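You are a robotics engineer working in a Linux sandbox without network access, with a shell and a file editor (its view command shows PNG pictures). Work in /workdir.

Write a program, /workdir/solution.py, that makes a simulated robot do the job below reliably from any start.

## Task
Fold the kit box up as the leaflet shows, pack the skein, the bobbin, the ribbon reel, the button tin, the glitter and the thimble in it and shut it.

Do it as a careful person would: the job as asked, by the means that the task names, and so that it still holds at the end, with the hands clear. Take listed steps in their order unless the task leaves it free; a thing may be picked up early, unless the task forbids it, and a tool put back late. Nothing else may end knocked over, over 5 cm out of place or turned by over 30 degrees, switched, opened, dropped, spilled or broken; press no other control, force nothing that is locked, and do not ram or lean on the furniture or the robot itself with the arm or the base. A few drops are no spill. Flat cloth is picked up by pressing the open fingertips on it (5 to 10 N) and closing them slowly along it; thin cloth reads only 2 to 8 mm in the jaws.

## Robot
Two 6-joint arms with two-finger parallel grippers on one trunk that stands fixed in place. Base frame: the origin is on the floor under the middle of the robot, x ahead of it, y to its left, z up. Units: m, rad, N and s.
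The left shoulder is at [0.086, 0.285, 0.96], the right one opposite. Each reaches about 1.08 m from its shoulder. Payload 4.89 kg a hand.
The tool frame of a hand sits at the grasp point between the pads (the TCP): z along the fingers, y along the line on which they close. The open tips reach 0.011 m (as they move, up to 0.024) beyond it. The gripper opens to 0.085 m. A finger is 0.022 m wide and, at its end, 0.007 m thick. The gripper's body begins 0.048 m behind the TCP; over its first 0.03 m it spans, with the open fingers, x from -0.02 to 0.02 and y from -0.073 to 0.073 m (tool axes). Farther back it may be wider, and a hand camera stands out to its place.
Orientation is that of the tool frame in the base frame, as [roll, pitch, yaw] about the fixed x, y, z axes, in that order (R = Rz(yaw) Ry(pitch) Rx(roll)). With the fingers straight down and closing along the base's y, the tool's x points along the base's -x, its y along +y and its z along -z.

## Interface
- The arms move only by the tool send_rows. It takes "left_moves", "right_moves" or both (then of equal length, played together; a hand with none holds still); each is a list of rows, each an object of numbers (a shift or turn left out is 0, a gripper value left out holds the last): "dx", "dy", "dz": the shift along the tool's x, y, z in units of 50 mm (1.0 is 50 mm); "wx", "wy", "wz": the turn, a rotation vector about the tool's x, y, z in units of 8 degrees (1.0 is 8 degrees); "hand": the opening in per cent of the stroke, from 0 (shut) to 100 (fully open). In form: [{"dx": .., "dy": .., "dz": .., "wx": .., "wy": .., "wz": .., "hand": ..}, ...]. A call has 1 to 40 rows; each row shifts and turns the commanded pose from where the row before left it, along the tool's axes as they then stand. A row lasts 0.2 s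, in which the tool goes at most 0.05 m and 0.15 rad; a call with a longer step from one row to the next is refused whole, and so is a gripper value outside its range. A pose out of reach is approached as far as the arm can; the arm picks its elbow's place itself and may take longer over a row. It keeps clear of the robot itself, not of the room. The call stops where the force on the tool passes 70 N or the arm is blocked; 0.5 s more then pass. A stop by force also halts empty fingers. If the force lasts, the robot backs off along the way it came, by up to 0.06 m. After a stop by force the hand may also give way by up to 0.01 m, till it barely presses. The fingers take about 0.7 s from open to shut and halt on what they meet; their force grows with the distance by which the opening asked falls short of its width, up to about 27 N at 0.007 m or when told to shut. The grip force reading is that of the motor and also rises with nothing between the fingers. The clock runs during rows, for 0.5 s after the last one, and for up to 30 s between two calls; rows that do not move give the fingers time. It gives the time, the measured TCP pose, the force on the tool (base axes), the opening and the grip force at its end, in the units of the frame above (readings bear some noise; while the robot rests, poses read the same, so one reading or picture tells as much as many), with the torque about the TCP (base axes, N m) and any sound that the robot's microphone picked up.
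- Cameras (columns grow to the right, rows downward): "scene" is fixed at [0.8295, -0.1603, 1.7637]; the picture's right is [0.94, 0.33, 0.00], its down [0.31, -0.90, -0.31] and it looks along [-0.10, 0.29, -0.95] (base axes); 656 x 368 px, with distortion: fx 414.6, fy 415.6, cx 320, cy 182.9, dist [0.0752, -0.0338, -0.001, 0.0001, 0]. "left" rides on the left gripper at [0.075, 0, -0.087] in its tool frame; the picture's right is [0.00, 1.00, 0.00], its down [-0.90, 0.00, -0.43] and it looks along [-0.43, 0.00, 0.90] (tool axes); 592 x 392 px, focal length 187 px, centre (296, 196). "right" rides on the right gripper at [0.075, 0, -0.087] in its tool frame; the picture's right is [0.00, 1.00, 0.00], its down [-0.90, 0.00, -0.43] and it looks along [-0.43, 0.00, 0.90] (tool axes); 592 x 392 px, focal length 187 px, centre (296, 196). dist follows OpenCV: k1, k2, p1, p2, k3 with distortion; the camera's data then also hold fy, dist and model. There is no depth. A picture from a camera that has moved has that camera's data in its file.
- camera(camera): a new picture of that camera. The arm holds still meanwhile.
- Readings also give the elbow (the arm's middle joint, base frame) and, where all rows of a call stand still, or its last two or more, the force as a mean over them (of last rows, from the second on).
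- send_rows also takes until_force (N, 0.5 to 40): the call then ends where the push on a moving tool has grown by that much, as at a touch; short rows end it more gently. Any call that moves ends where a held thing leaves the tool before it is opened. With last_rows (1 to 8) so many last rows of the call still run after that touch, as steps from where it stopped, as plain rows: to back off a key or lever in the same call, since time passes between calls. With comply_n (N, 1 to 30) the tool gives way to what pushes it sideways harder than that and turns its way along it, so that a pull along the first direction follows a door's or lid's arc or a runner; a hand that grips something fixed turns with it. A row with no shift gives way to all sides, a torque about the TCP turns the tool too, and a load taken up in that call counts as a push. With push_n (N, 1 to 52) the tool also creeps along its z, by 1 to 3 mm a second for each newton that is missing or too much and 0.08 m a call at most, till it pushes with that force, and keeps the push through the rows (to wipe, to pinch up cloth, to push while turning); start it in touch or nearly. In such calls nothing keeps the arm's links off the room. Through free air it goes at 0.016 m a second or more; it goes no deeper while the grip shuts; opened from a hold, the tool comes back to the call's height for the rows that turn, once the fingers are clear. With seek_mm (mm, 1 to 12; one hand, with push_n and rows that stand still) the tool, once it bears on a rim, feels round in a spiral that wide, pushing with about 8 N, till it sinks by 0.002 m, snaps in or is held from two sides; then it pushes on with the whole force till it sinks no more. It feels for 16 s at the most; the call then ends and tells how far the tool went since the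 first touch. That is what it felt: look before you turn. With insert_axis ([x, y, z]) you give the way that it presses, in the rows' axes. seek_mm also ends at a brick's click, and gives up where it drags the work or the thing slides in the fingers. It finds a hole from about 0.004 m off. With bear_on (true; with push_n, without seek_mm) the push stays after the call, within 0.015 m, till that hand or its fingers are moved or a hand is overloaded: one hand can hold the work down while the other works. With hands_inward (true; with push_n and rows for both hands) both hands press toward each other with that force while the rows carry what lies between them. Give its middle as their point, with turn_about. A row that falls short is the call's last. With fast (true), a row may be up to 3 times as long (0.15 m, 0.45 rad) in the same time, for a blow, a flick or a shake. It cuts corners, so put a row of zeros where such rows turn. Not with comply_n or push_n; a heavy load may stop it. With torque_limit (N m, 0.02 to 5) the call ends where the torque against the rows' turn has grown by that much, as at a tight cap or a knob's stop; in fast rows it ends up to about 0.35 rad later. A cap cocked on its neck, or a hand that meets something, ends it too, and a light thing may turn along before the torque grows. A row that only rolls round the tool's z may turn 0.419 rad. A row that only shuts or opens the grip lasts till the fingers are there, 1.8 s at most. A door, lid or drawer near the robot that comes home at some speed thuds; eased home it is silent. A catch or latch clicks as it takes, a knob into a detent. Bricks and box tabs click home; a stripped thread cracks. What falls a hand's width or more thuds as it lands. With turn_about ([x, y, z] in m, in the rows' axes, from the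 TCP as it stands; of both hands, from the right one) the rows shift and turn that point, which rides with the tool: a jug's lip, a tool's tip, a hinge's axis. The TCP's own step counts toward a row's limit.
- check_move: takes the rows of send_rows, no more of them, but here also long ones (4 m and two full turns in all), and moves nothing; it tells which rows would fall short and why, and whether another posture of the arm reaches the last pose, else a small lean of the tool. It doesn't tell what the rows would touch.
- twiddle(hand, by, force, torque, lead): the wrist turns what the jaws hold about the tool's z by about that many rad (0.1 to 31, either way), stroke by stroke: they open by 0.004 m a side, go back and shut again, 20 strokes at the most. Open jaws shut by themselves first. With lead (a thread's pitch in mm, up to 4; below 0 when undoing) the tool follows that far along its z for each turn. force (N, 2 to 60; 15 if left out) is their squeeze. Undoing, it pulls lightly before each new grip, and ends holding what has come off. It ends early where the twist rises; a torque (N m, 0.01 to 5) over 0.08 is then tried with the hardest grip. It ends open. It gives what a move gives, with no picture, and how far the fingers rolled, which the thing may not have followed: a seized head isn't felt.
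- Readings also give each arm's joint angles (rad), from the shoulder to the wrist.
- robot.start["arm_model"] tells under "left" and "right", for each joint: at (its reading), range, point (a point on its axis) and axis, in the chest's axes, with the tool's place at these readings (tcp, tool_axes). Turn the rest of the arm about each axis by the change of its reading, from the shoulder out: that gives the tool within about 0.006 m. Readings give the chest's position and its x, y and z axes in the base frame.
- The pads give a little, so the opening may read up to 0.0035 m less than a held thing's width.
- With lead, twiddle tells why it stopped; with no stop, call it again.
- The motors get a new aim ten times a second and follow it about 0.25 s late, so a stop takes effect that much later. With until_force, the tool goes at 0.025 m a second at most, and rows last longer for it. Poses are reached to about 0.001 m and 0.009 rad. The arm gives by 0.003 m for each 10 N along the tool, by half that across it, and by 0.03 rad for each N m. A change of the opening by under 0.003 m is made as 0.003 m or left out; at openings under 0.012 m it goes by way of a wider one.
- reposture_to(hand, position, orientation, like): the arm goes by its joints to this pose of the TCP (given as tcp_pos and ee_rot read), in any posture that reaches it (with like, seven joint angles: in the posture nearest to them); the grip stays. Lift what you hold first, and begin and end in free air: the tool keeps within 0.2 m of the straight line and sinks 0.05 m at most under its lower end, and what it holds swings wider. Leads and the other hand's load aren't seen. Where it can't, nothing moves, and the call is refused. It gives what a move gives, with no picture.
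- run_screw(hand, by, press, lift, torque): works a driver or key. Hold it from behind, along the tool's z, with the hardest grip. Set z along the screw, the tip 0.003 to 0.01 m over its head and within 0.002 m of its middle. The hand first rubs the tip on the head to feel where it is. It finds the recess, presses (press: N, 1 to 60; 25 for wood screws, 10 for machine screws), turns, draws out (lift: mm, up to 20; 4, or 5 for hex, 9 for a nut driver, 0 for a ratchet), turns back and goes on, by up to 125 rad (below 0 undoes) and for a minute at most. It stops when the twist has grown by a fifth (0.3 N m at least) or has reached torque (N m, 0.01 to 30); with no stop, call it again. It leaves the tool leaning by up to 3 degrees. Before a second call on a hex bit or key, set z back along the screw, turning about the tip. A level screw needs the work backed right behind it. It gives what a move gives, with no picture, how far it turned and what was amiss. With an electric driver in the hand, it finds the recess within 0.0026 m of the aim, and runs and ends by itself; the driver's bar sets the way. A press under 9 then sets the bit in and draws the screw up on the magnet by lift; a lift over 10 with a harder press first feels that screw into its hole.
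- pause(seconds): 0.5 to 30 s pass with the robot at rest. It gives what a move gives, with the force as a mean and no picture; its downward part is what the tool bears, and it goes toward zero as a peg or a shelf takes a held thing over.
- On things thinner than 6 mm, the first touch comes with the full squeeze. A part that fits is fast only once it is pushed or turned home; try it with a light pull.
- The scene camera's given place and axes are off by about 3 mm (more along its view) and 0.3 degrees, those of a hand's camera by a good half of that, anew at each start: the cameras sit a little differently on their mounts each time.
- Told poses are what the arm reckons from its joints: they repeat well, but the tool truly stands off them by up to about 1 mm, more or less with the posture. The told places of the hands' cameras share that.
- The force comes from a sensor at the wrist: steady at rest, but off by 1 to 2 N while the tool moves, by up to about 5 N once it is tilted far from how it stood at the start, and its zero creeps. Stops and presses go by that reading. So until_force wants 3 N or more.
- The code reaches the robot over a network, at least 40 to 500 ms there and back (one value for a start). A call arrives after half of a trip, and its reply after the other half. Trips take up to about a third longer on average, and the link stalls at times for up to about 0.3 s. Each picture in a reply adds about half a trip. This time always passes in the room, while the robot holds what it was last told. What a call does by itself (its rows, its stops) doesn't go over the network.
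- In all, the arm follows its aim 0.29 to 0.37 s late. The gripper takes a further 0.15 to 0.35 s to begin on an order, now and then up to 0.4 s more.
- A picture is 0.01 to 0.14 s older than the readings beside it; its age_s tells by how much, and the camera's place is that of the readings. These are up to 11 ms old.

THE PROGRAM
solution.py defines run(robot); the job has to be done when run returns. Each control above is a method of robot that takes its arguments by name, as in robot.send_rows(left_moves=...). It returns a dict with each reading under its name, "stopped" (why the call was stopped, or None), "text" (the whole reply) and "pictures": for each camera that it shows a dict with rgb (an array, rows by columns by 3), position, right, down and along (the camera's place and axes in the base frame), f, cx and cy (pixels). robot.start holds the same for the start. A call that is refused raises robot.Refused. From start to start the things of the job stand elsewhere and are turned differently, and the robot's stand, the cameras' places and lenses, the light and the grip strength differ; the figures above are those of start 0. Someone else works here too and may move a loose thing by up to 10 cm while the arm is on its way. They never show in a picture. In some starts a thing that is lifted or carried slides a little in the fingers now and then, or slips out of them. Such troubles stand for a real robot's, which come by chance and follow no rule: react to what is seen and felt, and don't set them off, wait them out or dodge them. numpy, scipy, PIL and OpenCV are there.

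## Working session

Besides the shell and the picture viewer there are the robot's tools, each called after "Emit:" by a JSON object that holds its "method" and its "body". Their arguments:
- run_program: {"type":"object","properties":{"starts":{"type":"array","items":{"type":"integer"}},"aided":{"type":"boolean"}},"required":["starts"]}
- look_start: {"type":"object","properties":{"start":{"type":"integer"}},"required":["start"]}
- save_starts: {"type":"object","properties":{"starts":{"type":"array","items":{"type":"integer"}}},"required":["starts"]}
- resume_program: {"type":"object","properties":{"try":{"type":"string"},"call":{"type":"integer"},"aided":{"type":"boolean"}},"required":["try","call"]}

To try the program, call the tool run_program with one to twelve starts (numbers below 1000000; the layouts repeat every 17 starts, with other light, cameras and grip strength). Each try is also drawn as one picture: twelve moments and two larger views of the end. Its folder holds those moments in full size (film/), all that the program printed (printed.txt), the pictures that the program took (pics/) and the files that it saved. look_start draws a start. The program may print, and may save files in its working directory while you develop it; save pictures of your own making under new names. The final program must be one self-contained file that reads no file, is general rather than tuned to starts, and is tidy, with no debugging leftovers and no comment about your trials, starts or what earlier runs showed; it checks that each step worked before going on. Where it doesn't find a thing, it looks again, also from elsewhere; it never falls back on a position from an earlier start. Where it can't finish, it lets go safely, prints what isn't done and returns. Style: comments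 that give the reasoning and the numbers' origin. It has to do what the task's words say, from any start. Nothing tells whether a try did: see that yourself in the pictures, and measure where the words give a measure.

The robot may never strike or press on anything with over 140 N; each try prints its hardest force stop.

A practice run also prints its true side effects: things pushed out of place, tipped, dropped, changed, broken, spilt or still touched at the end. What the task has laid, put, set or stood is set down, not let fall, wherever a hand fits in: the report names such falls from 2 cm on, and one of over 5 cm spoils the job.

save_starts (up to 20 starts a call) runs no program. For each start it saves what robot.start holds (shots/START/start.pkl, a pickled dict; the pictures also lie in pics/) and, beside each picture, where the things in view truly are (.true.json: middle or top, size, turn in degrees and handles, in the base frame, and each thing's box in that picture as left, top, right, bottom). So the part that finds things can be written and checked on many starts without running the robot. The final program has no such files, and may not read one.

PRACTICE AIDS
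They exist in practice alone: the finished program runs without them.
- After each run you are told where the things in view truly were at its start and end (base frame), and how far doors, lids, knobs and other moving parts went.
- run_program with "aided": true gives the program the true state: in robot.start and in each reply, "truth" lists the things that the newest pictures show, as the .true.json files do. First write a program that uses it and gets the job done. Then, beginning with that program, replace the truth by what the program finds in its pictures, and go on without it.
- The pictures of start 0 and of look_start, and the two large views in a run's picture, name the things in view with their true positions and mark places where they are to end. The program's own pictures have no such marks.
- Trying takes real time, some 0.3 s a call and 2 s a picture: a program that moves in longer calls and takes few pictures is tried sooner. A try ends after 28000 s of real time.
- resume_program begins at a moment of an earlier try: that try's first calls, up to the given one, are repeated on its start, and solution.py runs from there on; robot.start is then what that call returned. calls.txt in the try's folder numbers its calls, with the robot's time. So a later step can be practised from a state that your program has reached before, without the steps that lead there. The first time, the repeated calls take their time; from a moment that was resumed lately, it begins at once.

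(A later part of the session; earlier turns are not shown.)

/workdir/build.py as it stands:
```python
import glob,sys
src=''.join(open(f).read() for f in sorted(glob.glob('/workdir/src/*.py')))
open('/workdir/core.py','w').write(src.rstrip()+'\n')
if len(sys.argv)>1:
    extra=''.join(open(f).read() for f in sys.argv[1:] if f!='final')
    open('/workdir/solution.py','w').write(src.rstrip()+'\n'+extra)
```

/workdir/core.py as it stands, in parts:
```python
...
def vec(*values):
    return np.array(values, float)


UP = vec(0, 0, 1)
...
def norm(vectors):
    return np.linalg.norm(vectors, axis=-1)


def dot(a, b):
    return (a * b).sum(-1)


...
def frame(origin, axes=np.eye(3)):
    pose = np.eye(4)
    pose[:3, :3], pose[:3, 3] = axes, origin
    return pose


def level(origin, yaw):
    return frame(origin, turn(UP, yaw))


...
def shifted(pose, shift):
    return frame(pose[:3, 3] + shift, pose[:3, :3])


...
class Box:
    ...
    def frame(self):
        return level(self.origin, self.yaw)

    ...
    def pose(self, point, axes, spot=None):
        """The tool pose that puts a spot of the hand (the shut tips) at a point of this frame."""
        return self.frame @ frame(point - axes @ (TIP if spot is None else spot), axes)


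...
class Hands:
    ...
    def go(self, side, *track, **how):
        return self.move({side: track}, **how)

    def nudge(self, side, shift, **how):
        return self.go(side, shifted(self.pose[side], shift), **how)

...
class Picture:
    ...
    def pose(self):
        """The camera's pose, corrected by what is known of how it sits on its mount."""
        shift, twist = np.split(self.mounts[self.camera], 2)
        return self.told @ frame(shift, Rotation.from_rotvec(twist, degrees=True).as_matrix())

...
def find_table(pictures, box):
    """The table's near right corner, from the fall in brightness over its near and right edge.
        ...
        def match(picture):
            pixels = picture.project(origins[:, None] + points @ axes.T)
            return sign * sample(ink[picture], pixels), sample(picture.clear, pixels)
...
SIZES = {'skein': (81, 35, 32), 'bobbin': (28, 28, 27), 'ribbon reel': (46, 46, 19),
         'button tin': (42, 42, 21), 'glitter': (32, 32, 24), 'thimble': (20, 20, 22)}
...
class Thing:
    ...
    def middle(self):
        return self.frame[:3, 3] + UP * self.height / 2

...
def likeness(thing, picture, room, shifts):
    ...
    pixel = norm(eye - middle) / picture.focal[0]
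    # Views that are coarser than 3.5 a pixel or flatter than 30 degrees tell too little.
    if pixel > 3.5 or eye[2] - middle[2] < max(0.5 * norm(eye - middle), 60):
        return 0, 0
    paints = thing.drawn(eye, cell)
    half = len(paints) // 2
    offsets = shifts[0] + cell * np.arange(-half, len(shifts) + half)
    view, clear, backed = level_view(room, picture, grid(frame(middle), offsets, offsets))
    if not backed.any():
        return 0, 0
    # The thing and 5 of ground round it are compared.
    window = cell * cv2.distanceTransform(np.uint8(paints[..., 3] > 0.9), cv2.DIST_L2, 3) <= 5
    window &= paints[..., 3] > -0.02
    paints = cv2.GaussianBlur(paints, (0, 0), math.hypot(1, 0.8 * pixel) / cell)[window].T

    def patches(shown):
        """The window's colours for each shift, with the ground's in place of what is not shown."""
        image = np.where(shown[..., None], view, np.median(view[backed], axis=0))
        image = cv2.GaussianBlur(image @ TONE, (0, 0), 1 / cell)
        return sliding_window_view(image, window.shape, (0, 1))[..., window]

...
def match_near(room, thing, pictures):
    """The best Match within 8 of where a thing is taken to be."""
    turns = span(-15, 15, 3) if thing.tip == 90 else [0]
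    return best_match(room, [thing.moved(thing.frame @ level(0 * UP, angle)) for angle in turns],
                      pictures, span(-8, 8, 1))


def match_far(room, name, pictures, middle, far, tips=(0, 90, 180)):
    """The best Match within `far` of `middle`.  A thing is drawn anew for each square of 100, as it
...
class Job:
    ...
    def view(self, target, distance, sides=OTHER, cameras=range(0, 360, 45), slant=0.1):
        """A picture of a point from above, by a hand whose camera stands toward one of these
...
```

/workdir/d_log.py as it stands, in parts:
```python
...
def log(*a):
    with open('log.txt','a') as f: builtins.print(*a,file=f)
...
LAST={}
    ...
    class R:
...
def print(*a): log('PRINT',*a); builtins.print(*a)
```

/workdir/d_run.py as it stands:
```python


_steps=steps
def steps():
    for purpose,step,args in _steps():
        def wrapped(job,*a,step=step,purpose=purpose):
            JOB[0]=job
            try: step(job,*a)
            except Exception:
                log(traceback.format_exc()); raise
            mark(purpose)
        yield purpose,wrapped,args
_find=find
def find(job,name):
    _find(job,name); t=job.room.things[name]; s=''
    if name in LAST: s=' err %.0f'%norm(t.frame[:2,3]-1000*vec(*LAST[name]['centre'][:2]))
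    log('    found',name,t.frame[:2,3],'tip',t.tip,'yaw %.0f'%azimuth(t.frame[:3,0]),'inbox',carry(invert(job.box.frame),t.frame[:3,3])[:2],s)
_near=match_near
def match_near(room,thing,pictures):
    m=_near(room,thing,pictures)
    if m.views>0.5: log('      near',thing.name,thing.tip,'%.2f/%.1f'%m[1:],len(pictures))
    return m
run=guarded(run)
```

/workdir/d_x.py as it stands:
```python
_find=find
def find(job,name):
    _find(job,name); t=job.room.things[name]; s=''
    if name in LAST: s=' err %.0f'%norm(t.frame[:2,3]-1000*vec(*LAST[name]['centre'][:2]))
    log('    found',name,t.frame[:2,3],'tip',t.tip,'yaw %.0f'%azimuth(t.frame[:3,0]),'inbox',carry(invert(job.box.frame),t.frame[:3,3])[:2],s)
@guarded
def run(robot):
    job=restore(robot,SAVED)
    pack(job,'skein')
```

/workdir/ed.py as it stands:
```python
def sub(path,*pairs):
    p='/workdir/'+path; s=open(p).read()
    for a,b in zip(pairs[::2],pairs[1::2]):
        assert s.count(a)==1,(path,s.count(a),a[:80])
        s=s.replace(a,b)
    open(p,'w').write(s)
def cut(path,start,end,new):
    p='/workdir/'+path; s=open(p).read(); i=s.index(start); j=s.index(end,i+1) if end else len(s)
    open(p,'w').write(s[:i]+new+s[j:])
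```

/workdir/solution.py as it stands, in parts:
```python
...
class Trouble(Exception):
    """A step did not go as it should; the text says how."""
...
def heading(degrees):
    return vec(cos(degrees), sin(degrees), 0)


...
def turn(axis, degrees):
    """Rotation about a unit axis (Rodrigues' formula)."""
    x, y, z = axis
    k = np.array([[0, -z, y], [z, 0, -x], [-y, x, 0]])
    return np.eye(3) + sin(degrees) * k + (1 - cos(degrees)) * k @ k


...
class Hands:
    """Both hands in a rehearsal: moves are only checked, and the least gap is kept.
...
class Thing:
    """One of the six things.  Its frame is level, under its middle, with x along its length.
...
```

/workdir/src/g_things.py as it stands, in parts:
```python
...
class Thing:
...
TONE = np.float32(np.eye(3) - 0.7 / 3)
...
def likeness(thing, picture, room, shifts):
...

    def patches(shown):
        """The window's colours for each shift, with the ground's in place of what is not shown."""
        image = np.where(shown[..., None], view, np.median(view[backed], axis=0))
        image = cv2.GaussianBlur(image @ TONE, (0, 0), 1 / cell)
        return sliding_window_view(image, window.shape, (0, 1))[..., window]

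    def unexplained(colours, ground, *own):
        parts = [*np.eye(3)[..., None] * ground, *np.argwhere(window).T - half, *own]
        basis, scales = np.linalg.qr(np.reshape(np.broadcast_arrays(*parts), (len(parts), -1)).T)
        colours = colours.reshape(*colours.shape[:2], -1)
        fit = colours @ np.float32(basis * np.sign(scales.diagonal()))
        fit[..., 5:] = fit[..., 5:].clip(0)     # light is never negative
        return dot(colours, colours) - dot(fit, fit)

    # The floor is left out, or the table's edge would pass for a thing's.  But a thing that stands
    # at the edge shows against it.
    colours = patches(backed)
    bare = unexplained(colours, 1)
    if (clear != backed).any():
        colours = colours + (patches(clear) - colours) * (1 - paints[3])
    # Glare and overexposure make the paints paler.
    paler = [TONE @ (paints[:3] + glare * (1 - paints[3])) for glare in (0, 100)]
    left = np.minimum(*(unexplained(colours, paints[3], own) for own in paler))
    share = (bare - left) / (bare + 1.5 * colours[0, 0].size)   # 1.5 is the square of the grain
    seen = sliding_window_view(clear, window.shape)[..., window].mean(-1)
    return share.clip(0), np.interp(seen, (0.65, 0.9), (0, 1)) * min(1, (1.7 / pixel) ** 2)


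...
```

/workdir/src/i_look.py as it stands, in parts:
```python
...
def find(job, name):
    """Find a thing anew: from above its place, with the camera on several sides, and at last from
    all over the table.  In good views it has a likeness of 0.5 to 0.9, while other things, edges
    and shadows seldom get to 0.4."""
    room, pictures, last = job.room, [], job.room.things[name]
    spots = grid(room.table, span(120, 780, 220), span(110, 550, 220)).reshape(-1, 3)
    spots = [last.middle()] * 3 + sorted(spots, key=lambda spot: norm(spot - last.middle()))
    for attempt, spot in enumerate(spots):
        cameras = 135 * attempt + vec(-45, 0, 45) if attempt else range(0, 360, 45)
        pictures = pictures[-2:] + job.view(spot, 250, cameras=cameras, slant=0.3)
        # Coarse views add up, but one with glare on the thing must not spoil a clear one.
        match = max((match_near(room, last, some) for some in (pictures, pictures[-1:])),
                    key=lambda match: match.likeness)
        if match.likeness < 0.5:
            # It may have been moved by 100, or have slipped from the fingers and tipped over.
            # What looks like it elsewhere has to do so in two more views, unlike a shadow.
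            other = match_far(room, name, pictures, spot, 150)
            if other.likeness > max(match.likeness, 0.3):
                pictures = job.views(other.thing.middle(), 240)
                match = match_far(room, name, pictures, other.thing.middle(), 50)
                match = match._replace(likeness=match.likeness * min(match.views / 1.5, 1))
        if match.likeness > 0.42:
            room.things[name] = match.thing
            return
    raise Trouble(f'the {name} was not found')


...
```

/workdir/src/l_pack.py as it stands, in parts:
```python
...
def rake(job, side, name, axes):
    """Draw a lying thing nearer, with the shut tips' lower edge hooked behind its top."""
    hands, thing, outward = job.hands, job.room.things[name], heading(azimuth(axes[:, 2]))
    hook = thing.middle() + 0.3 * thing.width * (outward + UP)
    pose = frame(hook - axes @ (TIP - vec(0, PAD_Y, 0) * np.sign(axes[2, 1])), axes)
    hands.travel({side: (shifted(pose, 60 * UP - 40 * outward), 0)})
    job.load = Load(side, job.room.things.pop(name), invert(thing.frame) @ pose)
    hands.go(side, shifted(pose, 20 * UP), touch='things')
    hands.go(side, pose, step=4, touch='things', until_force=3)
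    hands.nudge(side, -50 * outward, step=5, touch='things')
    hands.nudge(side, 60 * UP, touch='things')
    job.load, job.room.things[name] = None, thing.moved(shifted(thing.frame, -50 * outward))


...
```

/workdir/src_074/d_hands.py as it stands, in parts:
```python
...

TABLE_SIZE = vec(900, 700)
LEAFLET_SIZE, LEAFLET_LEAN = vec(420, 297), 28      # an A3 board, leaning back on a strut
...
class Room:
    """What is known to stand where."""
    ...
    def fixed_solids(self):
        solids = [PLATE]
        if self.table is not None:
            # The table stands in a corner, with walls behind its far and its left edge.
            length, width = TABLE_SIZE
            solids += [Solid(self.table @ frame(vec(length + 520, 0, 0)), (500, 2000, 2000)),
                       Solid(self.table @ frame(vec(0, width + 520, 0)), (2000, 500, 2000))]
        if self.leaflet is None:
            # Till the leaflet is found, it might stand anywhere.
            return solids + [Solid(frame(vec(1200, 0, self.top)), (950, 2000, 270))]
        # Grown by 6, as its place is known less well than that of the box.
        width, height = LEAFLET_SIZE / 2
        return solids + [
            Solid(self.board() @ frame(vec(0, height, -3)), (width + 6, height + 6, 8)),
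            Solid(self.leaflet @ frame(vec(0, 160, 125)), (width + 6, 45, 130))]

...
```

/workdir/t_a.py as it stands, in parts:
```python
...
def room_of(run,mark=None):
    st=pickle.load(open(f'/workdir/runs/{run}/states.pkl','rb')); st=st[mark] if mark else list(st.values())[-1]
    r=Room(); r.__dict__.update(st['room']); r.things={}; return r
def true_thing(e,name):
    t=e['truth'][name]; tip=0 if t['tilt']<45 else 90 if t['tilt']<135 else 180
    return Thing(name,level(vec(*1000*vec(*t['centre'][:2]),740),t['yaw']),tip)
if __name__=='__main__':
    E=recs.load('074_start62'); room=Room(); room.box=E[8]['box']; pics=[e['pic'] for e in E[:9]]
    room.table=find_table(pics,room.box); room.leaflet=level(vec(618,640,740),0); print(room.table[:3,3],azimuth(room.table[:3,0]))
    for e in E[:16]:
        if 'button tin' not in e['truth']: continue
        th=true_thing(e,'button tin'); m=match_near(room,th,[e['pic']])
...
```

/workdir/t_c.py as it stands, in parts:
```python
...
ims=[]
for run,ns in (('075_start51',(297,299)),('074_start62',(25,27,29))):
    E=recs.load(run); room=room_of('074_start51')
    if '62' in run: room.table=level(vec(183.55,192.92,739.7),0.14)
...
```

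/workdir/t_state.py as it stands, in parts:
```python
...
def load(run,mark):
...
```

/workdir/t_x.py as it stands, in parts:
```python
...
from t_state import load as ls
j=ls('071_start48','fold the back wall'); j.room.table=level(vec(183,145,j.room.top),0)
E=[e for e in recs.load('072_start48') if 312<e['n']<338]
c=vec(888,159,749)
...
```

View /workdir/tmp/a.png

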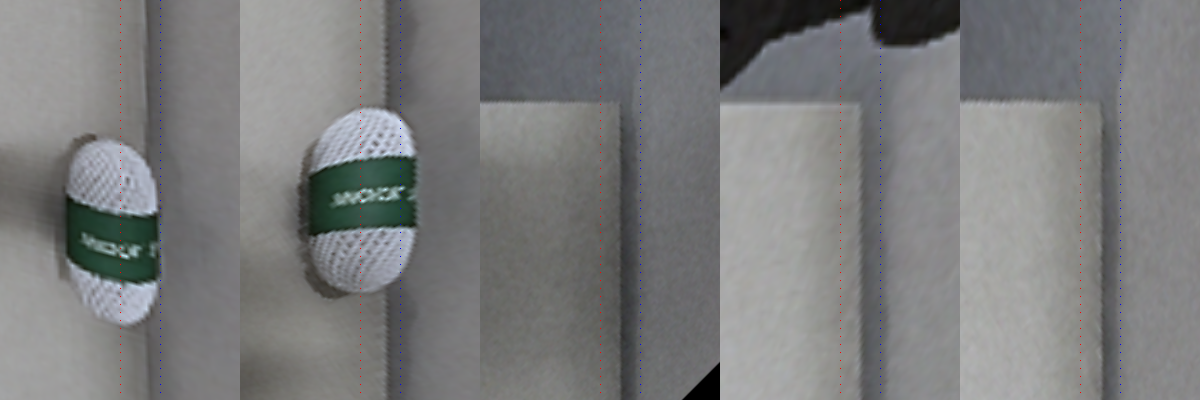

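```bash
cd /workdir && sed -n 1,9p src/d_hands.py && cat > e.py <<'E'
from ed import *
sub('src/d_hands.py',"TABLE_SIZE = vec(900, 700)","TABLE_SIZE = vec(912, 700)","vec(length + 520, 0, 0)","vec(length + 510, 0, 0)")
sub('src/i_look.py',"""                match = match_far(room, name, pictures, other.thing.middle(), 50)
""","""                match = max(match_near(room, other.thing, pictures),
                            match_far(room, name, pictures, other.thing.middle(), 50),
                            key=lambda match: match.likeness)
""")
E
python e.py; python build.py; cat > t_edge.py <<'E'
from t_a import *
import inspect
SRC=inspect.getsource(core.likeness)
def variant(kind):
    s=SRC
    if kind=='unmasked': s=s.replace("    if not backed.any():","    backed=clear\n    if not backed.any():")
    if kind=='project':
        s=s.replace("        image = np.where(shown[..., None], view, np.median(view[backed], axis=0))\n","""        g = np.median(view[backed], axis=0); image = np.where(clear[..., None], view, g); off = clear & ~shown
        if off.any():
            d = np.median(view[off], axis=0) - g
            image = np.float32(image - (off * (dot(image - g, d) / (d @ d + 1)).clip(0, 1.3))[..., None] * d)
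""")
    exec(s,core.__dict__)
cases=[]
E=recs.load('074_start62'); room=Room(); room.table=level(vec(183.55,192.92,739.7),0.14); room.leaflet=level(vec(618,640,740),0)
cases+=[(room,e,'button tin',0) for e in E[5:15]]
room=room_of('074_start51'); cases+=[(room,e,'skein',0) for e in recs.load('075_start51')[1:5]]
room=room_of('071_start48'); E=recs.load('072_start48'); P=[e['pic'] for e in recs.load('071_start48')[:9]]; room.box=recs.load('071_start48')[8]['box']; room.table=find_table(P,room.box)
cases+=[(room,e,'thimble',1) for e in E if 'thimble' in e['truth'] and e['truth']['thimble']['tilt']>45][:6]
for kind in ('masked','unmasked','project'):
    variant(kind); T=[]; F=[]
    for room,e,name,lying in cases:
        room.box=e['box']; room.things={n:true_thing(e,n) for n in SIZES if n in e['truth'] and n!=name}; th=true_thing(e,name)
        m=core.match_far(room,name,[e['pic']],th.middle(),50,[90]) if lying else core.match_near(room,th,[e['pic']])
        if m.views<0.7: continue
        T.append('%.2f'%m.likeness+('' if norm(m.thing.frame[:2,3]-th.frame[:2,3])<5 else '!'))
        room.things['x']=th
        F.append([core.match_far(room,n,[e['pic']],th.middle(),100).likeness for n in ('thimble','button tin') if not room.things.update({n+'2':room.things[n]} if n in room.things else {})])
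    print(kind,' '.join(T)); print('   phantoms',np.array(F).T.round(2),flush=True)
E
time python t_edge.py
```

```text
# ---------------------------------------------------------------------------------------------
# The room and the moves in it
# ---------------------------------------------------------------------------------------------

TABLE_SIZE = vec(900, 700)
LEAFLET_SIZE, LEAFLET_LEAN = vec(420, 297), 28      # an A3 board, leaning back on a strut
PLATE = Solid(frame(vec(0, 0, 750)), (150, 520, 50))  # what the arms stand on


masked 0.52 0.49 0.26 0.24 0.19 0.56 0.65 0.81 0.70 0.76 0.81 0.54 0.43 0.61 0.61 0.56 0.62!
   phantoms [[0.22 0.18 0.12 0.07 0.15 0.18 0.34 0.29 0.31 0.36 0.29 0.21 0.15 0.33 0.25 0.4  0.46]
 [0.31 0.12 0.   0.25 0.3  0.36 0.27 0.32 0.32 0.2  0.46 0.   0.   0.   0.1  0.14 0.22]]
unmasked 0.59 0.48 0.62 0.53 0.30 0.66 0.74 0.84 0.81 0.84 0.84 0.36! 0.44 0.36! 0.43! 0.46! 0.49!
   phantoms [[0.46 0.38 0.31 0.4  0.4  0.46 0.47 0.28 0.46 0.24 0.38 0.37 0.31 0.37 0.43 0.46 0.41]
 [0.41 0.4  0.13 0.43 0.43 0.35 0.35 0.24 0.32 0.27 0.46 0.25 0.32 0.28 0.44 0.39 0.15]]
project 0.60 0.52 0.32 0.33 0.28 0.65 0.73 0.83 0.79 0.83 0.82 0.56 0.42 0.62 0.62 0.56 0.58!
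   phantoms [[0.22 0.17 0.13 0.07 0.15 0.18 0.34 0.15 0.36 0.24 0.29 0.22 0.15 0.33 0.23 0.4  0.43]
 [0.36 0.12 0.   0.25 0.3  0.36 0.3  0.28 0.32 0.2  0.46 0.   0.   0.   0.13 0.14 0.22]]
real	1m18.788s
user	1m43.768s
sys	0m1.421s
```

```bash
cd /workdir && cat > e.py <<'E'
from ed import *
cut('src/g_things.py',"    def patches(shown):","    def unexplained(",'''    def patches(image):
        """The window's colours for each shift."""
        image = cv2.GaussianBlur(np.float32(image) @ TONE, (0, 0), 1 / cell)
        return sliding_window_view(image, window.shape, (0, 1))[..., window]

''')
cut('src/g_things.py',"    # The floor is left out, or","    # Glare and overexposure",'''    ground, floor = np.median(view[backed], axis=0), clear & ~backed
    view[~clear] = ground
    colours = plain = patches(view)
    if floor.any():
        # The floor is given the table's colour, or the edge between them would pass for a thing's.
        step = np.median(view[floor], axis=0) - ground
        shares = floor * np.clip(dot(view - ground, step) / (step @ step + 1), 0, 1.3)
        plain = patches(view - shares[..., None] * step)
        colours = colours + (plain - colours) * paints[3]
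    bare = unexplained(plain, 1)
''')
E
python e.py; python build.py; sed -i "s/for kind in ('masked','unmasked','project'):/for kind in ('masked',):/" t_edge.py; python t_edge.py; python build.py d_log.py d_state.py d_x.py
```

```text
masked 0.60 0.52 0.32 0.33 0.28 0.65 0.73 0.83 0.79 0.83 0.82 0.56 0.42 0.62 0.62 0.56 0.58!
   phantoms [[0.22 0.17 0.13 0.07 0.15 0.18 0.34 0.15 0.36 0.24 0.29 0.22 0.15 0.33 0.23 0.4  0.43]
 [0.36 0.12 0.   0.25 0.3  0.36 0.3  0.28 0.32 0.2  0.46 0.   0.   0.   0.13 0.14 0.22]]
```

Emit:
{"method": "resume_program", "body": {"try": "074_start51", "call": 284, "aided": true}}

```text
start 51: the program ran to its end; ended at 796 s after 135 calls; force stops 0; side effects: none; picture: runs/076_start51/film.png
truly, at the start (base frame, m): kit box middle [0.626, 0.232, 0.741], turned 103.0 degrees; skein middle [1.079, 0.239, 0.756], turned -86.0 degrees; kit box inside top [0.625, 0.231, 0.743], turned 103.0 degrees; bobbin middle [0.88, 0.362, 0.753], turned 143.0 degrees; ribbon reel middle [1.035, 0.066, 0.749], turned 67.0 degrees; button tin middle [0.951, 0.15, 0.75], turned -91.0 degrees; glitter middle [0.825, 0.07, 0.752], turned -24.0 degrees; thimble middle [1.004, 0.141, 0.751], turned 42.0 degrees; kit box right back ear middle [0.491, 0.32, 0.741], turned to 0.0 degrees (shut 90.0, open 0.0); kit box right side middle [0.6, 0.346, 0.741], turned to 0.0 degrees (shut 90.0, open 0.0); leaflet middle [0.735, 0.503, 0.873], turned 2.0 degrees; kit box back wall middle [0.517, 0.206, 0.741], turned to -0.0 degrees (shut 90.0, open 0.0); kit box right lid wing middle [0.385, 0.285, 0.741], turned to 0.0 degrees (shut 90.0, open 0.0); kit box left back ear middle [0.544, 0.092, 0.741], turned to 0.0 degrees (shut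 90.0, open 0.0); kit box left side middle [0.653, 0.117, 0.741], turned to 0.0 degrees (shut 90.0, open 0.0); kit box right front ear middle [0.709, 0.371, 0.741], turned to -0.0 degrees (shut 90.0, open 0.0)
truly, at the end (base frame, m): kit box middle [0.609, 0.099, 0.741], turned 87.0 degrees; skein middle [1.108, 0.298, 0.756], turned -89.0 degrees; kit box inside top [0.607, 0.099, 0.743], turned 87.0 degrees; bobbin middle [0.88, 0.362, 0.753], turned 143.0 degrees; ribbon reel middle [1.035, 0.066, 0.749], turned 67.0 degrees; button tin middle [0.951, 0.15, 0.75], turned -91.0 degrees; glitter middle [0.825, 0.07, 0.752], turned -24.0 degrees; thimble middle [1.004, 0.141, 0.751], turned 42.0 degrees; kit box left lid wing middle [0.415, 0.023, 0.833], turned to 90.3 degrees (shut 90.0, open 0.0); kit box lid flap middle [0.349, 0.114, 0.88], turned to 70.3 degrees (shut 90.0, open 0.0); kit box lid middle [0.412, 0.11, 0.814], turned to -0.4 degrees (shut 90.0, open 0.0); kit box left back ear middle [0.523, 0.041, 0.767], turned to 91.4 degrees (shut 90.0, open 0.0); kit box right lid wing middle [0.425, 0.196, 0.833], turned to 92.2 degrees (shut 90.0, open 0.0); kit box back wall middle [0.501, 0.105, 0.756], turned to 33.6 degrees (shut 90.0, open 0.0); kit box left side middle [0.604, 0.007, 0.767], turned to 90.1 degrees (shut 90.0, open 0.0); kit box right back ear middle [0.53, 0.166, 0.767], turned to 91.5 degrees (shut 90.0, open 0.0)
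truly, parts that move: kit box right back ear turns from 90 (shut) to 0 (open) degrees: 0 at the start, 0 to 91.5 on the way, 91.5 at the end; kit box right side turns from 90 (shut) to 0 (open) degrees: 0 at the start, 0 to 90.2 on the way, 90.2 at the end; kit box back wall turns from 90 (shut) to 0 (open) degrees: -0 at the start, -0 to 33.6 on the way, 33.6 at the end; kit box right lid wing turns from 90 (shut) to 0 (open) degrees: 0 at the start, 0 to 92.2 on the way, 92.2 at the end; kit box left back ear turns from 90 (shut) to 0 (open) degrees: 0 at the start, 0 to 91.4 on the way, 91.4 at the end; kit box left side turns from 90 (shut) to 0 (open) degrees: 0 at the start, 0 to 90.1 on the way, 90.1 at the end; kit box right front ear turns from 90 (shut) to 0 (open) degrees: -0 at the start, -0 to -0 on the way, -0 at the end; kit box wall top turns from 90 (shut) to 0 (open) degrees: 92.7 at the start, 92.7 to 92.7 on the way, 92.7 at the end
The skein gave trouble: the left jaws hold nothing
Traceback (most recent call last):
  File "solution.py", line 2844, in run
    try: f(robot)
         ~^^^^^^^
  File "solution.py", line 2888, in run
    pack(job,'skein')
    ~~~~^^^^^^^^^^^^^
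  File "solution.py", line 2696, in pack
    raise Trouble(f'the {name} could not be packed')
<run_path>.Trouble: the skein could not be packed
```

```bash
cd /workdir && cut -c1-130 runs/076_start51/log.txt | grep -v "^    off" | sed -n '18,75p' | sed 's/ r\[.*//'
```

```text
293 t543 L[462.2 167.6  17.2] F[1. 0. 0.] w43.1
294 t544 L[462.1 167.5  74.7] F[ 1. -0.  1.] w43.1
    begin 3.8 look_from ['left', ''] least 81 
295 t547 L[393.7 174.6 135.2] F[ 1. -0.  2.] w84.7
    TRUE skein [1114.  302.  756.] inbox [493.3 230.7  16.5] yaw -90.0 tilt 0
296   pic left true@[0.3 0.1] 0.2 tilt0 rs=90 rbe=91 lbe=92 bw=34 flap=70 rw=90 lw=92
    begin 4.1 look_from ['left', ''] least 41 
297 t553 L[431.3 233.5 128.3] F[ 0. -1. -1.] w84.7
298   pic left true@[0.3 0.1] 0.2 tilt0 rs=90 rbe=91 ls=90 lbe=92 bw=34 flap=70 rw=90 lw=92
    begin 3.9 look_from ['left', ''] least 39 
299 t556 L[430.9 236.5 127.8] F[-1.  1.  0.] w84.7
300   pic left true@[0.3 0.1] 0.2 tilt0 rs=90 rbe=91 ls=90 lbe=92 bw=34 flap=70 rw=90 lw=92
    found skein [1114.2  302.5] tip 90 yaw 89 inbox [493.5 231.2]  err 1
    begin 7.6 rake ['left', 'skein', ''] least 12 
301 t562 L[469.2 222.4  92.2] F[-0.  0. -1.] w0.0
302   pic left true@[0.3 0.1] 0.2 tilt0 rs=90 rbe=91 ls=90 lbe=92 bw=34 flap=70 rw=90 lw=92
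    begin 7.6 rake ['left', 'skein', ''] least 12 
303 t564 L[469.2 224.2  92.1] F[-1. -0.  1.] w0.0
304 t565 L[507.4 236.   52.5] F[-0. -0. -0.] w0.0
305 t566 L[507.5 236.3  37.9] F[-0. -1.  0.] w0.0
306 t569 L[460.5 220.5  38.5] F[ 0. -0. -0.] w0.0
307 t570 L[460.3 220.4  97.6] F[-0. -0. -1.] w0.0
    begin 3.9 look_from ['left', ''] least 50 
308 t572 L[376.9 221.2 136.6] F[ 2. -0.  0.] w85.0  
309   pic left true@[0.3 0.1] 0.2 tilt0 rs=90 rbe=91 lbe=92 bw=34 flap=70 rw=90 lw=92
    begin 4.1 look_from ['left', ''] least 42 
310 t579 L[430.9 232.2 129.5] F[-0. -0. -0.] w85.0  
311   pic left true@[0.3 0.1] 0.2 tilt0 rs=90 rbe=91 ls=90 lbe=92 bw=34 flap=70 rw=90 lw=92
    begin 3.9 look_from ['left', ''] least 40 
312 t581 L[431.4 234.5 129.4] F[-0. -0. -0.] w85.0  
313   pic left true@[0.3 0.1] 0.2 tilt0 rs=90 rbe=91 ls=90 lbe=92 bw=34 flap=70 rw=90 lw=92
    found skein [1113.7  302.1] tip 90 yaw 88 inbox [493.  230.7]  err 0
    begin 7.4 rake ['left', 'skein', ''] least 12 
314 t588 L[469.  222.2  93. ] F[-1.  1.  1.] w0.0  
315   pic left true@[0.3 0.1] 0.2 tilt0 rs=90 rbe=91 ls=90 lbe=92 bw=34 flap=70 rw=90 lw=92
    begin 7.4 rake ['left', 'skein', ''] least 12 
316 t589 L[469.6 222.9  93.2] F[ 0.  0. -0.] w0.0  
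317 t591 L[506.9 235.4  53. ] F[-0. -0. -0.] w0.0
318 t592 L[507.6 235.6  37.9] F[-0.  0. -0.] w0.0 STOP stopped in row 5 (left hand): the force on the tool changed by as much as w
319 t595 L[460.1 219.8  38.4] F[ 0.  0. -1.] w0.0
320 t596 L[459.8 219.8  97.5] F[ 1. -0. -1.] w0.0  
    begin 3.9 look_from ['left', ''] least 50 
321 t598 L[377.4 220.  136.8] F[ 1. -0. -0.] w85.0
322   pic left true@[0.3 0.1] 0.2 tilt0 rs=90 rbe=91 lbe=92 bw=34 flap=70 rw=90 lw=92
    begin 4.1 look_from ['left', ''] least 42 
323 t604 L[429.7 232.  128.6] F[-1.  1.  0.] w85.0
324   pic left true@[0.3 0.1] 0.2 tilt0 rs=90 rbe=91 ls=90 lbe=92 bw=34 flap=70 rw=90 lw=92
    begin 3.9 look_from ['left', ''] least 40 
325 t607 L[429.7 234.8 129.1] F[ 1. -1. -0.] w85.0  
326   pic left true@[0.3 0.1] 0.2 tilt0 rs=90 rbe=91 ls=90 lbe=92 bw=34 flap=70 rw=90 lw=92
    found skein [1113.2  301.6] tip 90 yaw 88 inbox [492.5 230.2]  err 1
    begin 7.1 rake ['left', 'skein', ''] least 12 
327 t613 L[468.5 220.8  93.1] F[-1.  1.  0.] w0.0
328   pic left true@[0.3 0.1] 0.2 tilt0 rs=90 rbe=91 ls=90 lbe=92 bw=34 flap=70 rw=90 lw=92
    begin 7.1 rake ['left', 'skein', ''] least 12 
329 t615 L[468.3 222.5  93.1] F[ 1. -0. -1.] w0.0
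330 t616 L[506.  234.4  53.5] F[-1. -0.  1.] w0.0
331 t618 L[506.4 234.5  37.8] F[-1. -0.  1.] w0.0 STOP stopped in row 5 (left hand): the force on the tool changed by as much as w
```

```bash
cd /workdir && cat > e.py <<'E'
from ed import *
sub('src/l_pack.py',"""    hands.nudge(side, -50 * outward, step=5, touch='things')
""","""    dip = shifted(hands.pose[side], -7 * (outward + UP))
    hands.go(side, dip, shifted(dip, -43 * outward), step=4, touch='things')
""")
E
python e.py; python build.py d_log.py d_state.py d_x.py
```

```text
(no output)
```

Emit:
{"method": "resume_program", "body": {"try": "074_start51", "call": 284, "aided": true}}

```text
start 51: the program ran to its end; ended at 640 s after 63 calls; force stops 0; side effects: none; picture: runs/077_start51/film.png
truly, at the start (base frame, m): kit box middle [0.626, 0.232, 0.741], turned 103.0 degrees; skein middle [1.079, 0.239, 0.756], turned -86.0 degrees; kit box inside top [0.625, 0.231, 0.743], turned 103.0 degrees; bobbin middle [0.88, 0.362, 0.753], turned 143.0 degrees; ribbon reel middle [1.035, 0.066, 0.749], turned 67.0 degrees; button tin middle [0.951, 0.15, 0.75], turned -91.0 degrees; glitter middle [0.825, 0.07, 0.752], turned -24.0 degrees; thimble middle [1.004, 0.141, 0.751], turned 42.0 degrees; kit box right back ear middle [0.491, 0.32, 0.741], turned to 0.0 degrees (shut 90.0, open 0.0); kit box right side middle [0.6, 0.346, 0.741], turned to 0.0 degrees (shut 90.0, open 0.0); leaflet middle [0.735, 0.503, 0.873], turned 2.0 degrees; kit box back wall middle [0.517, 0.206, 0.741], turned to -0.0 degrees (shut 90.0, open 0.0); kit box right lid wing middle [0.385, 0.285, 0.741], turned to 0.0 degrees (shut 90.0, open 0.0); kit box left back ear middle [0.544, 0.092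, 0.741], turned to 0.0 degrees (shut 90.0, open 0.0); kit box left side middle [0.653, 0.117, 0.741], turned to 0.0 degrees (shut 90.0, open 0.0); kit box right front ear middle [0.709, 0.371, 0.741], turned to -0.0 degrees (shut 90.0, open 0.0)
truly, at the end (base frame, m): kit box middle [0.609, 0.099, 0.741], turned 87.0 degrees; skein middle [0.609, 0.131, 0.76], turned -94.0 degrees; kit box inside top [0.607, 0.099, 0.743], turned 87.0 degrees; bobbin middle [0.88, 0.361, 0.753], turned 142.0 degrees; ribbon reel middle [1.035, 0.066, 0.749], turned 67.0 degrees; button tin middle [0.951, 0.15, 0.75], turned -91.0 degrees; glitter middle [0.825, 0.07, 0.752], turned -24.0 degrees; thimble middle [1.004, 0.141, 0.751], turned 42.0 degrees; kit box left lid wing middle [0.415, 0.023, 0.833], turned to 90.3 degrees (shut 90.0, open 0.0); kit box lid flap middle [0.349, 0.114, 0.88], turned to 70.3 degrees (shut 90.0, open 0.0); kit box wall top middle [0.692, 0.094, 0.792], turned to 92.7 degrees (shut 90.0, open 0.0); kit box right side middle [0.614, 0.19, 0.767], turned to 90.2 degrees (shut 90.0, open 0.0); kit box lid middle [0.412, 0.11, 0.814], turned to -0.4 degrees (shut 90.0, open 0.0); kit box right back ear middle [0.53, 0.166, 0.767], turned to 91.5 degrees (shut 90.0, open 0.0); kit box inner wall middle [0.688, 0.094, 0.767], turned to 86.5 degrees (shut 90.0, open 0.0); kit box front wall middle [0.695, 0.094, 0.767], turned to 89.5 degrees (shut 90.0, open 0.0)
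truly, parts that move: kit box right back ear turns from 90 (shut) to 0 (open) degrees: 0 at the start, 0 to 91.5 on the way, 91.5 at the end; kit box right side turns from 90 (shut) to 0 (open) degrees: 0 at the start, 0 to 90.2 on the way, 90.2 at the end; kit box back wall turns from 90 (shut) to 0 (open) degrees: -0 at the start, -0 to 33.6 on the way, 33.6 at the end; kit box right lid wing turns from 90 (shut) to 0 (open) degrees: 0 at the start, 0 to 92.2 on the way, 92.2 at the end; kit box left back ear turns from 90 (shut) to 0 (open) degrees: 0 at the start, 0 to 91.4 on the way, 91.4 at the end; kit box left side turns from 90 (shut) to 0 (open) degrees: 0 at the start, 0 to 90.1 on the way, 90.1 at the end; kit box right front ear turns from 90 (shut) to 0 (open) degrees: -0 at the start, -0 to -0 on the way, -0 at the end; kit box wall top turns from 90 (shut) to 0 (open) degrees: 92.7 at the start, 92.7 to 92.7 on the way, 92.7 at the end
The skein gave trouble: the left jaws hold nothing
```

```bash
cd /workdir && cut -c1-130 runs/077_start51/log.txt | grep -v "^    off\|pic left" | sed -n '26,75p' | sed 's/ r\[.*//'
```

```text
    found skein [1114.2  302.6] tip 90 yaw 88 inbox [493.5 231.3]  err 1
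    begin 8.6 rake ['left', 'skein', ''] least 10 
301 t563 L[468.9 222.5  92. ] F[-0. -1.  1.] w0.0
    begin 8.6 rake ['left', 'skein', ''] least 10 
303 t565 L[469.7 223.5  92.1] F[-0.  1. -0.] w0.0  
304 t566 L[507.5 236.1  53.3] F[-0. -0.  0.] w0.0  
305 t568 L[507.6 236.3  37.2] F[-1. -0.  1.] w0.0 STOP stopped in row 5 (left hand): the force on the tool changed by as much as w
306 t571 L[460.  221.5  32.2] F[-2.  0.  3.] w0.0
307 t572 L[459.8 221.2  90.2] F[-0.  0. -0.] w0.0  
    begin 3.9 look_from ['left', ''] least 50 
308 t574 L[377.2 221.2 136.3] F[ 1. -1.  1.] w85.0
    TRUE skein [1083.  299.  758.] inbox [462.5 226.   18.5] yaw -86.0 tilt 90
    begin 4.0 look_from ['left', ''] least 42 
310 t581 L[402.1 229.7 128.9] F[-0.  1. -0.] w85.0  
    begin 3.9 look_from ['left', ''] least 40 
312 t584 L[402.2 233.1 129. ] F[-0. -1. -0.] w85.0  
    found skein [1085.7  299.1] tip 90 yaw 91 inbox [465.2 226.2]  err 3
    begin 11.0 fetch ['left', 'skein', '', ''] least 17 
314 t591 L[423.7 221.9  80.7] F[-0.  0. -0.] w49.2  
    begin 11.0 fetch ['left', 'skein', '', ''] least 17 
316 t592 L[422.8 223.9  81. ] F[ 0. -0.  0.] w49.2  
317 t594 L[440.5 225.7  53.4] F[-0. -0.  1.] w49.2
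318 t596 L[463.4 227.2  17.9] F[-1.  0.  0.] w49.2
319 t598 L[463.4 227.2  17.9] F[-0.  0.  0.] w22.4 g10
321   pic right true@[0.3 0.1] 0.2 tilt0 rs=90 rbe=91 ls=90 lbe=92 bw=34 flap=70 rw=90 lw=92
    locate 2 0.8 ['107/125'] est@[607.2  99.  739.5] -3.2 rs=90 rfe=90 rbe=91 ls=90 lfe=90 lbe=92 fw=90 wt=90 iw=90 bw=34 flap=72 
    begin 5.6 deliver ['left', ''] least 15 
322 t606 L[209.9  89.5  32.8] F[-0. -1. -0.] w22.4 g11
    TRUE skein [823. 175. 771.] inbox [211.2  88.   31.5] yaw -89.0 tilt 90
    locate 1 3.3 ['22/22'] est@[609.  101.4 739.5] -3.1 rs=90 rfe=90 rbe=91 ls=90 lfe=90 lbe=92 fw=90 wt=90 iw=90 bw=34 flap=72 rw
    locate 1 inf ['1/12'] est@[596.4 183.2 739.5] 36.7 rs=90 rfe=90 rbe=91 ls=90 lfe=90 lbe=92 fw=90 wt=90 iw=90 bw=34 flap=72 rw=
324 t608 L[209.9  89.3  32.6] F[ 0. -1. -1.] w22.4 g11
325 t609 L[210.1  89.   17.9] F[0. 1. 1.] w22.4 g11
326 t610 L[210.1  89.   18. ] F[0. 1. 1.] w42.8
327 t612 L[191.   87.3  96.7] F[0. 1. 0.] w42.8  
    begin 0.1 look_from ['left', ''] least 85 
328 t614 L[210.3  89.2 154.7] F[ 0. -0.  1.] w85.0
    TRUE skein [807. 174. 757.] inbox [195.3  86.1  17.5] yaw -89.0 tilt 138
    found skein [813.9 176.1] tip 90 yaw 79 inbox [202.1  88.6]  err 7
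    begin 0.4 fetch ['left', 'skein', '', ''] least 54 
330 t617 L[202.7  87.9  78.6] F[1. 2. 1.] w61.2
    begin 0.3 fetch ['left', 'skein', '', ''] least 54 
332 t619 L[195.6  85.2  78.8] F[-0. -0.  0.] w61.2
    begin 0.3 fetch ['left', 'skein', '', ''] least 54 
334 t621 L[196.5  86.3  46. ] F[-1.  0.  0.] w61.2
335 t623 L[195.9  85.9   3.4] F[ 0. -1. -2.] w61.2
336 t626 L[195.9  85.9   3.8] F[ 0.  0. -1.] w23.2 g12
338   pic right true@[1.8 0.1] 0.2 tilt0 rbe=91 ls=90 fw=90 wt=93 iw=86 flap=70 rw=90 lw=92
    locate 2 0.6 ['145/179'] est@[609.   98.9 739.5] -3.1 rs=90 rfe=90 rbe=91 ls=90 lfe=90 lbe=91 fw=90 wt=90 iw=90 bw=34 flap=70 
    begin 0.2 deliver ['left', ''] least 75 
```

```bash
cd /workdir && cat > d_drop.py <<'E'

DROPPED=set(); _bring=bring
def bring(job,goal):
    if not job.hands.live or job.load.thing.name in DROPPED or norm(goal[:2,3])>120: return _bring(job,goal)
    h=job.hands; side,thing,grasp=job.load; DROPPED.add(thing.name)
    rng=np.random.default_rng(int(abs(thing.frame[0,3])*100))
    def go(side,*poses,**how):
        del h.go
        poses=list(poses); d=np.array([norm(p[:2,3]-poses[-1][:2,3]) for p in poses])
        k=max(int(np.argmax(d<=rng.uniform(0,200))),2); poses=poses[:k+1]
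        try:
            tilt=rng.uniform(0,35); R=turn(heading(rng.uniform(0,360)),tilt)
            p=poses[-1].copy(); p[:3,:3]=R@p[:3,:3]; p[2,3]+=tilt/3
            Hands(job.room,h.pose,h.opening).go(side,*poses[:-1],p,touch='things'); poses[-1]=p
        except NoWay: tilt=0
        w=thing.width+12; v=poses[-1][:3,3]-poses[-2][:3,3]; v[2]=0; v*=12/max(norm(v),1)
        h.go(side,*poses,(shifted(poses[-1],v),w),(shifted(poses[-1],2*v),w),(shifted(poses[-1],3*v),w),**how)
        log('===== dropped',thing.name,'tilt %.0f'%tilt)
        raise Trouble('dropped')
    h.go=go
    try: _bring(job,goal)
    finally: h.__dict__.pop('go',None)
_find2=find
def find(job,name):
    try: _find2(job,name)
    except Trouble:
        log('===== FINDFAIL',name,LAST[name]); builtins.print('FINDFAIL',name); t=LAST[name]
        job.room.things[name]=Thing(name,level(vec(*1000*vec(*t['centre'][:2]),job.room.top),t['yaw']),0 if t['tilt']<45 else 90 if t['tilt']<135 else 180)
def print(*a):
    log('PRINT',*a)
    if 'dropped' not in str(a): builtins.print(*a)
E
python build.py d_log.py d_run.py d_drop.py; python -c "import ast;ast.parse(open('solution.py').read())"; awk 'length>100' src/*.py
```

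```text
(no output)
```

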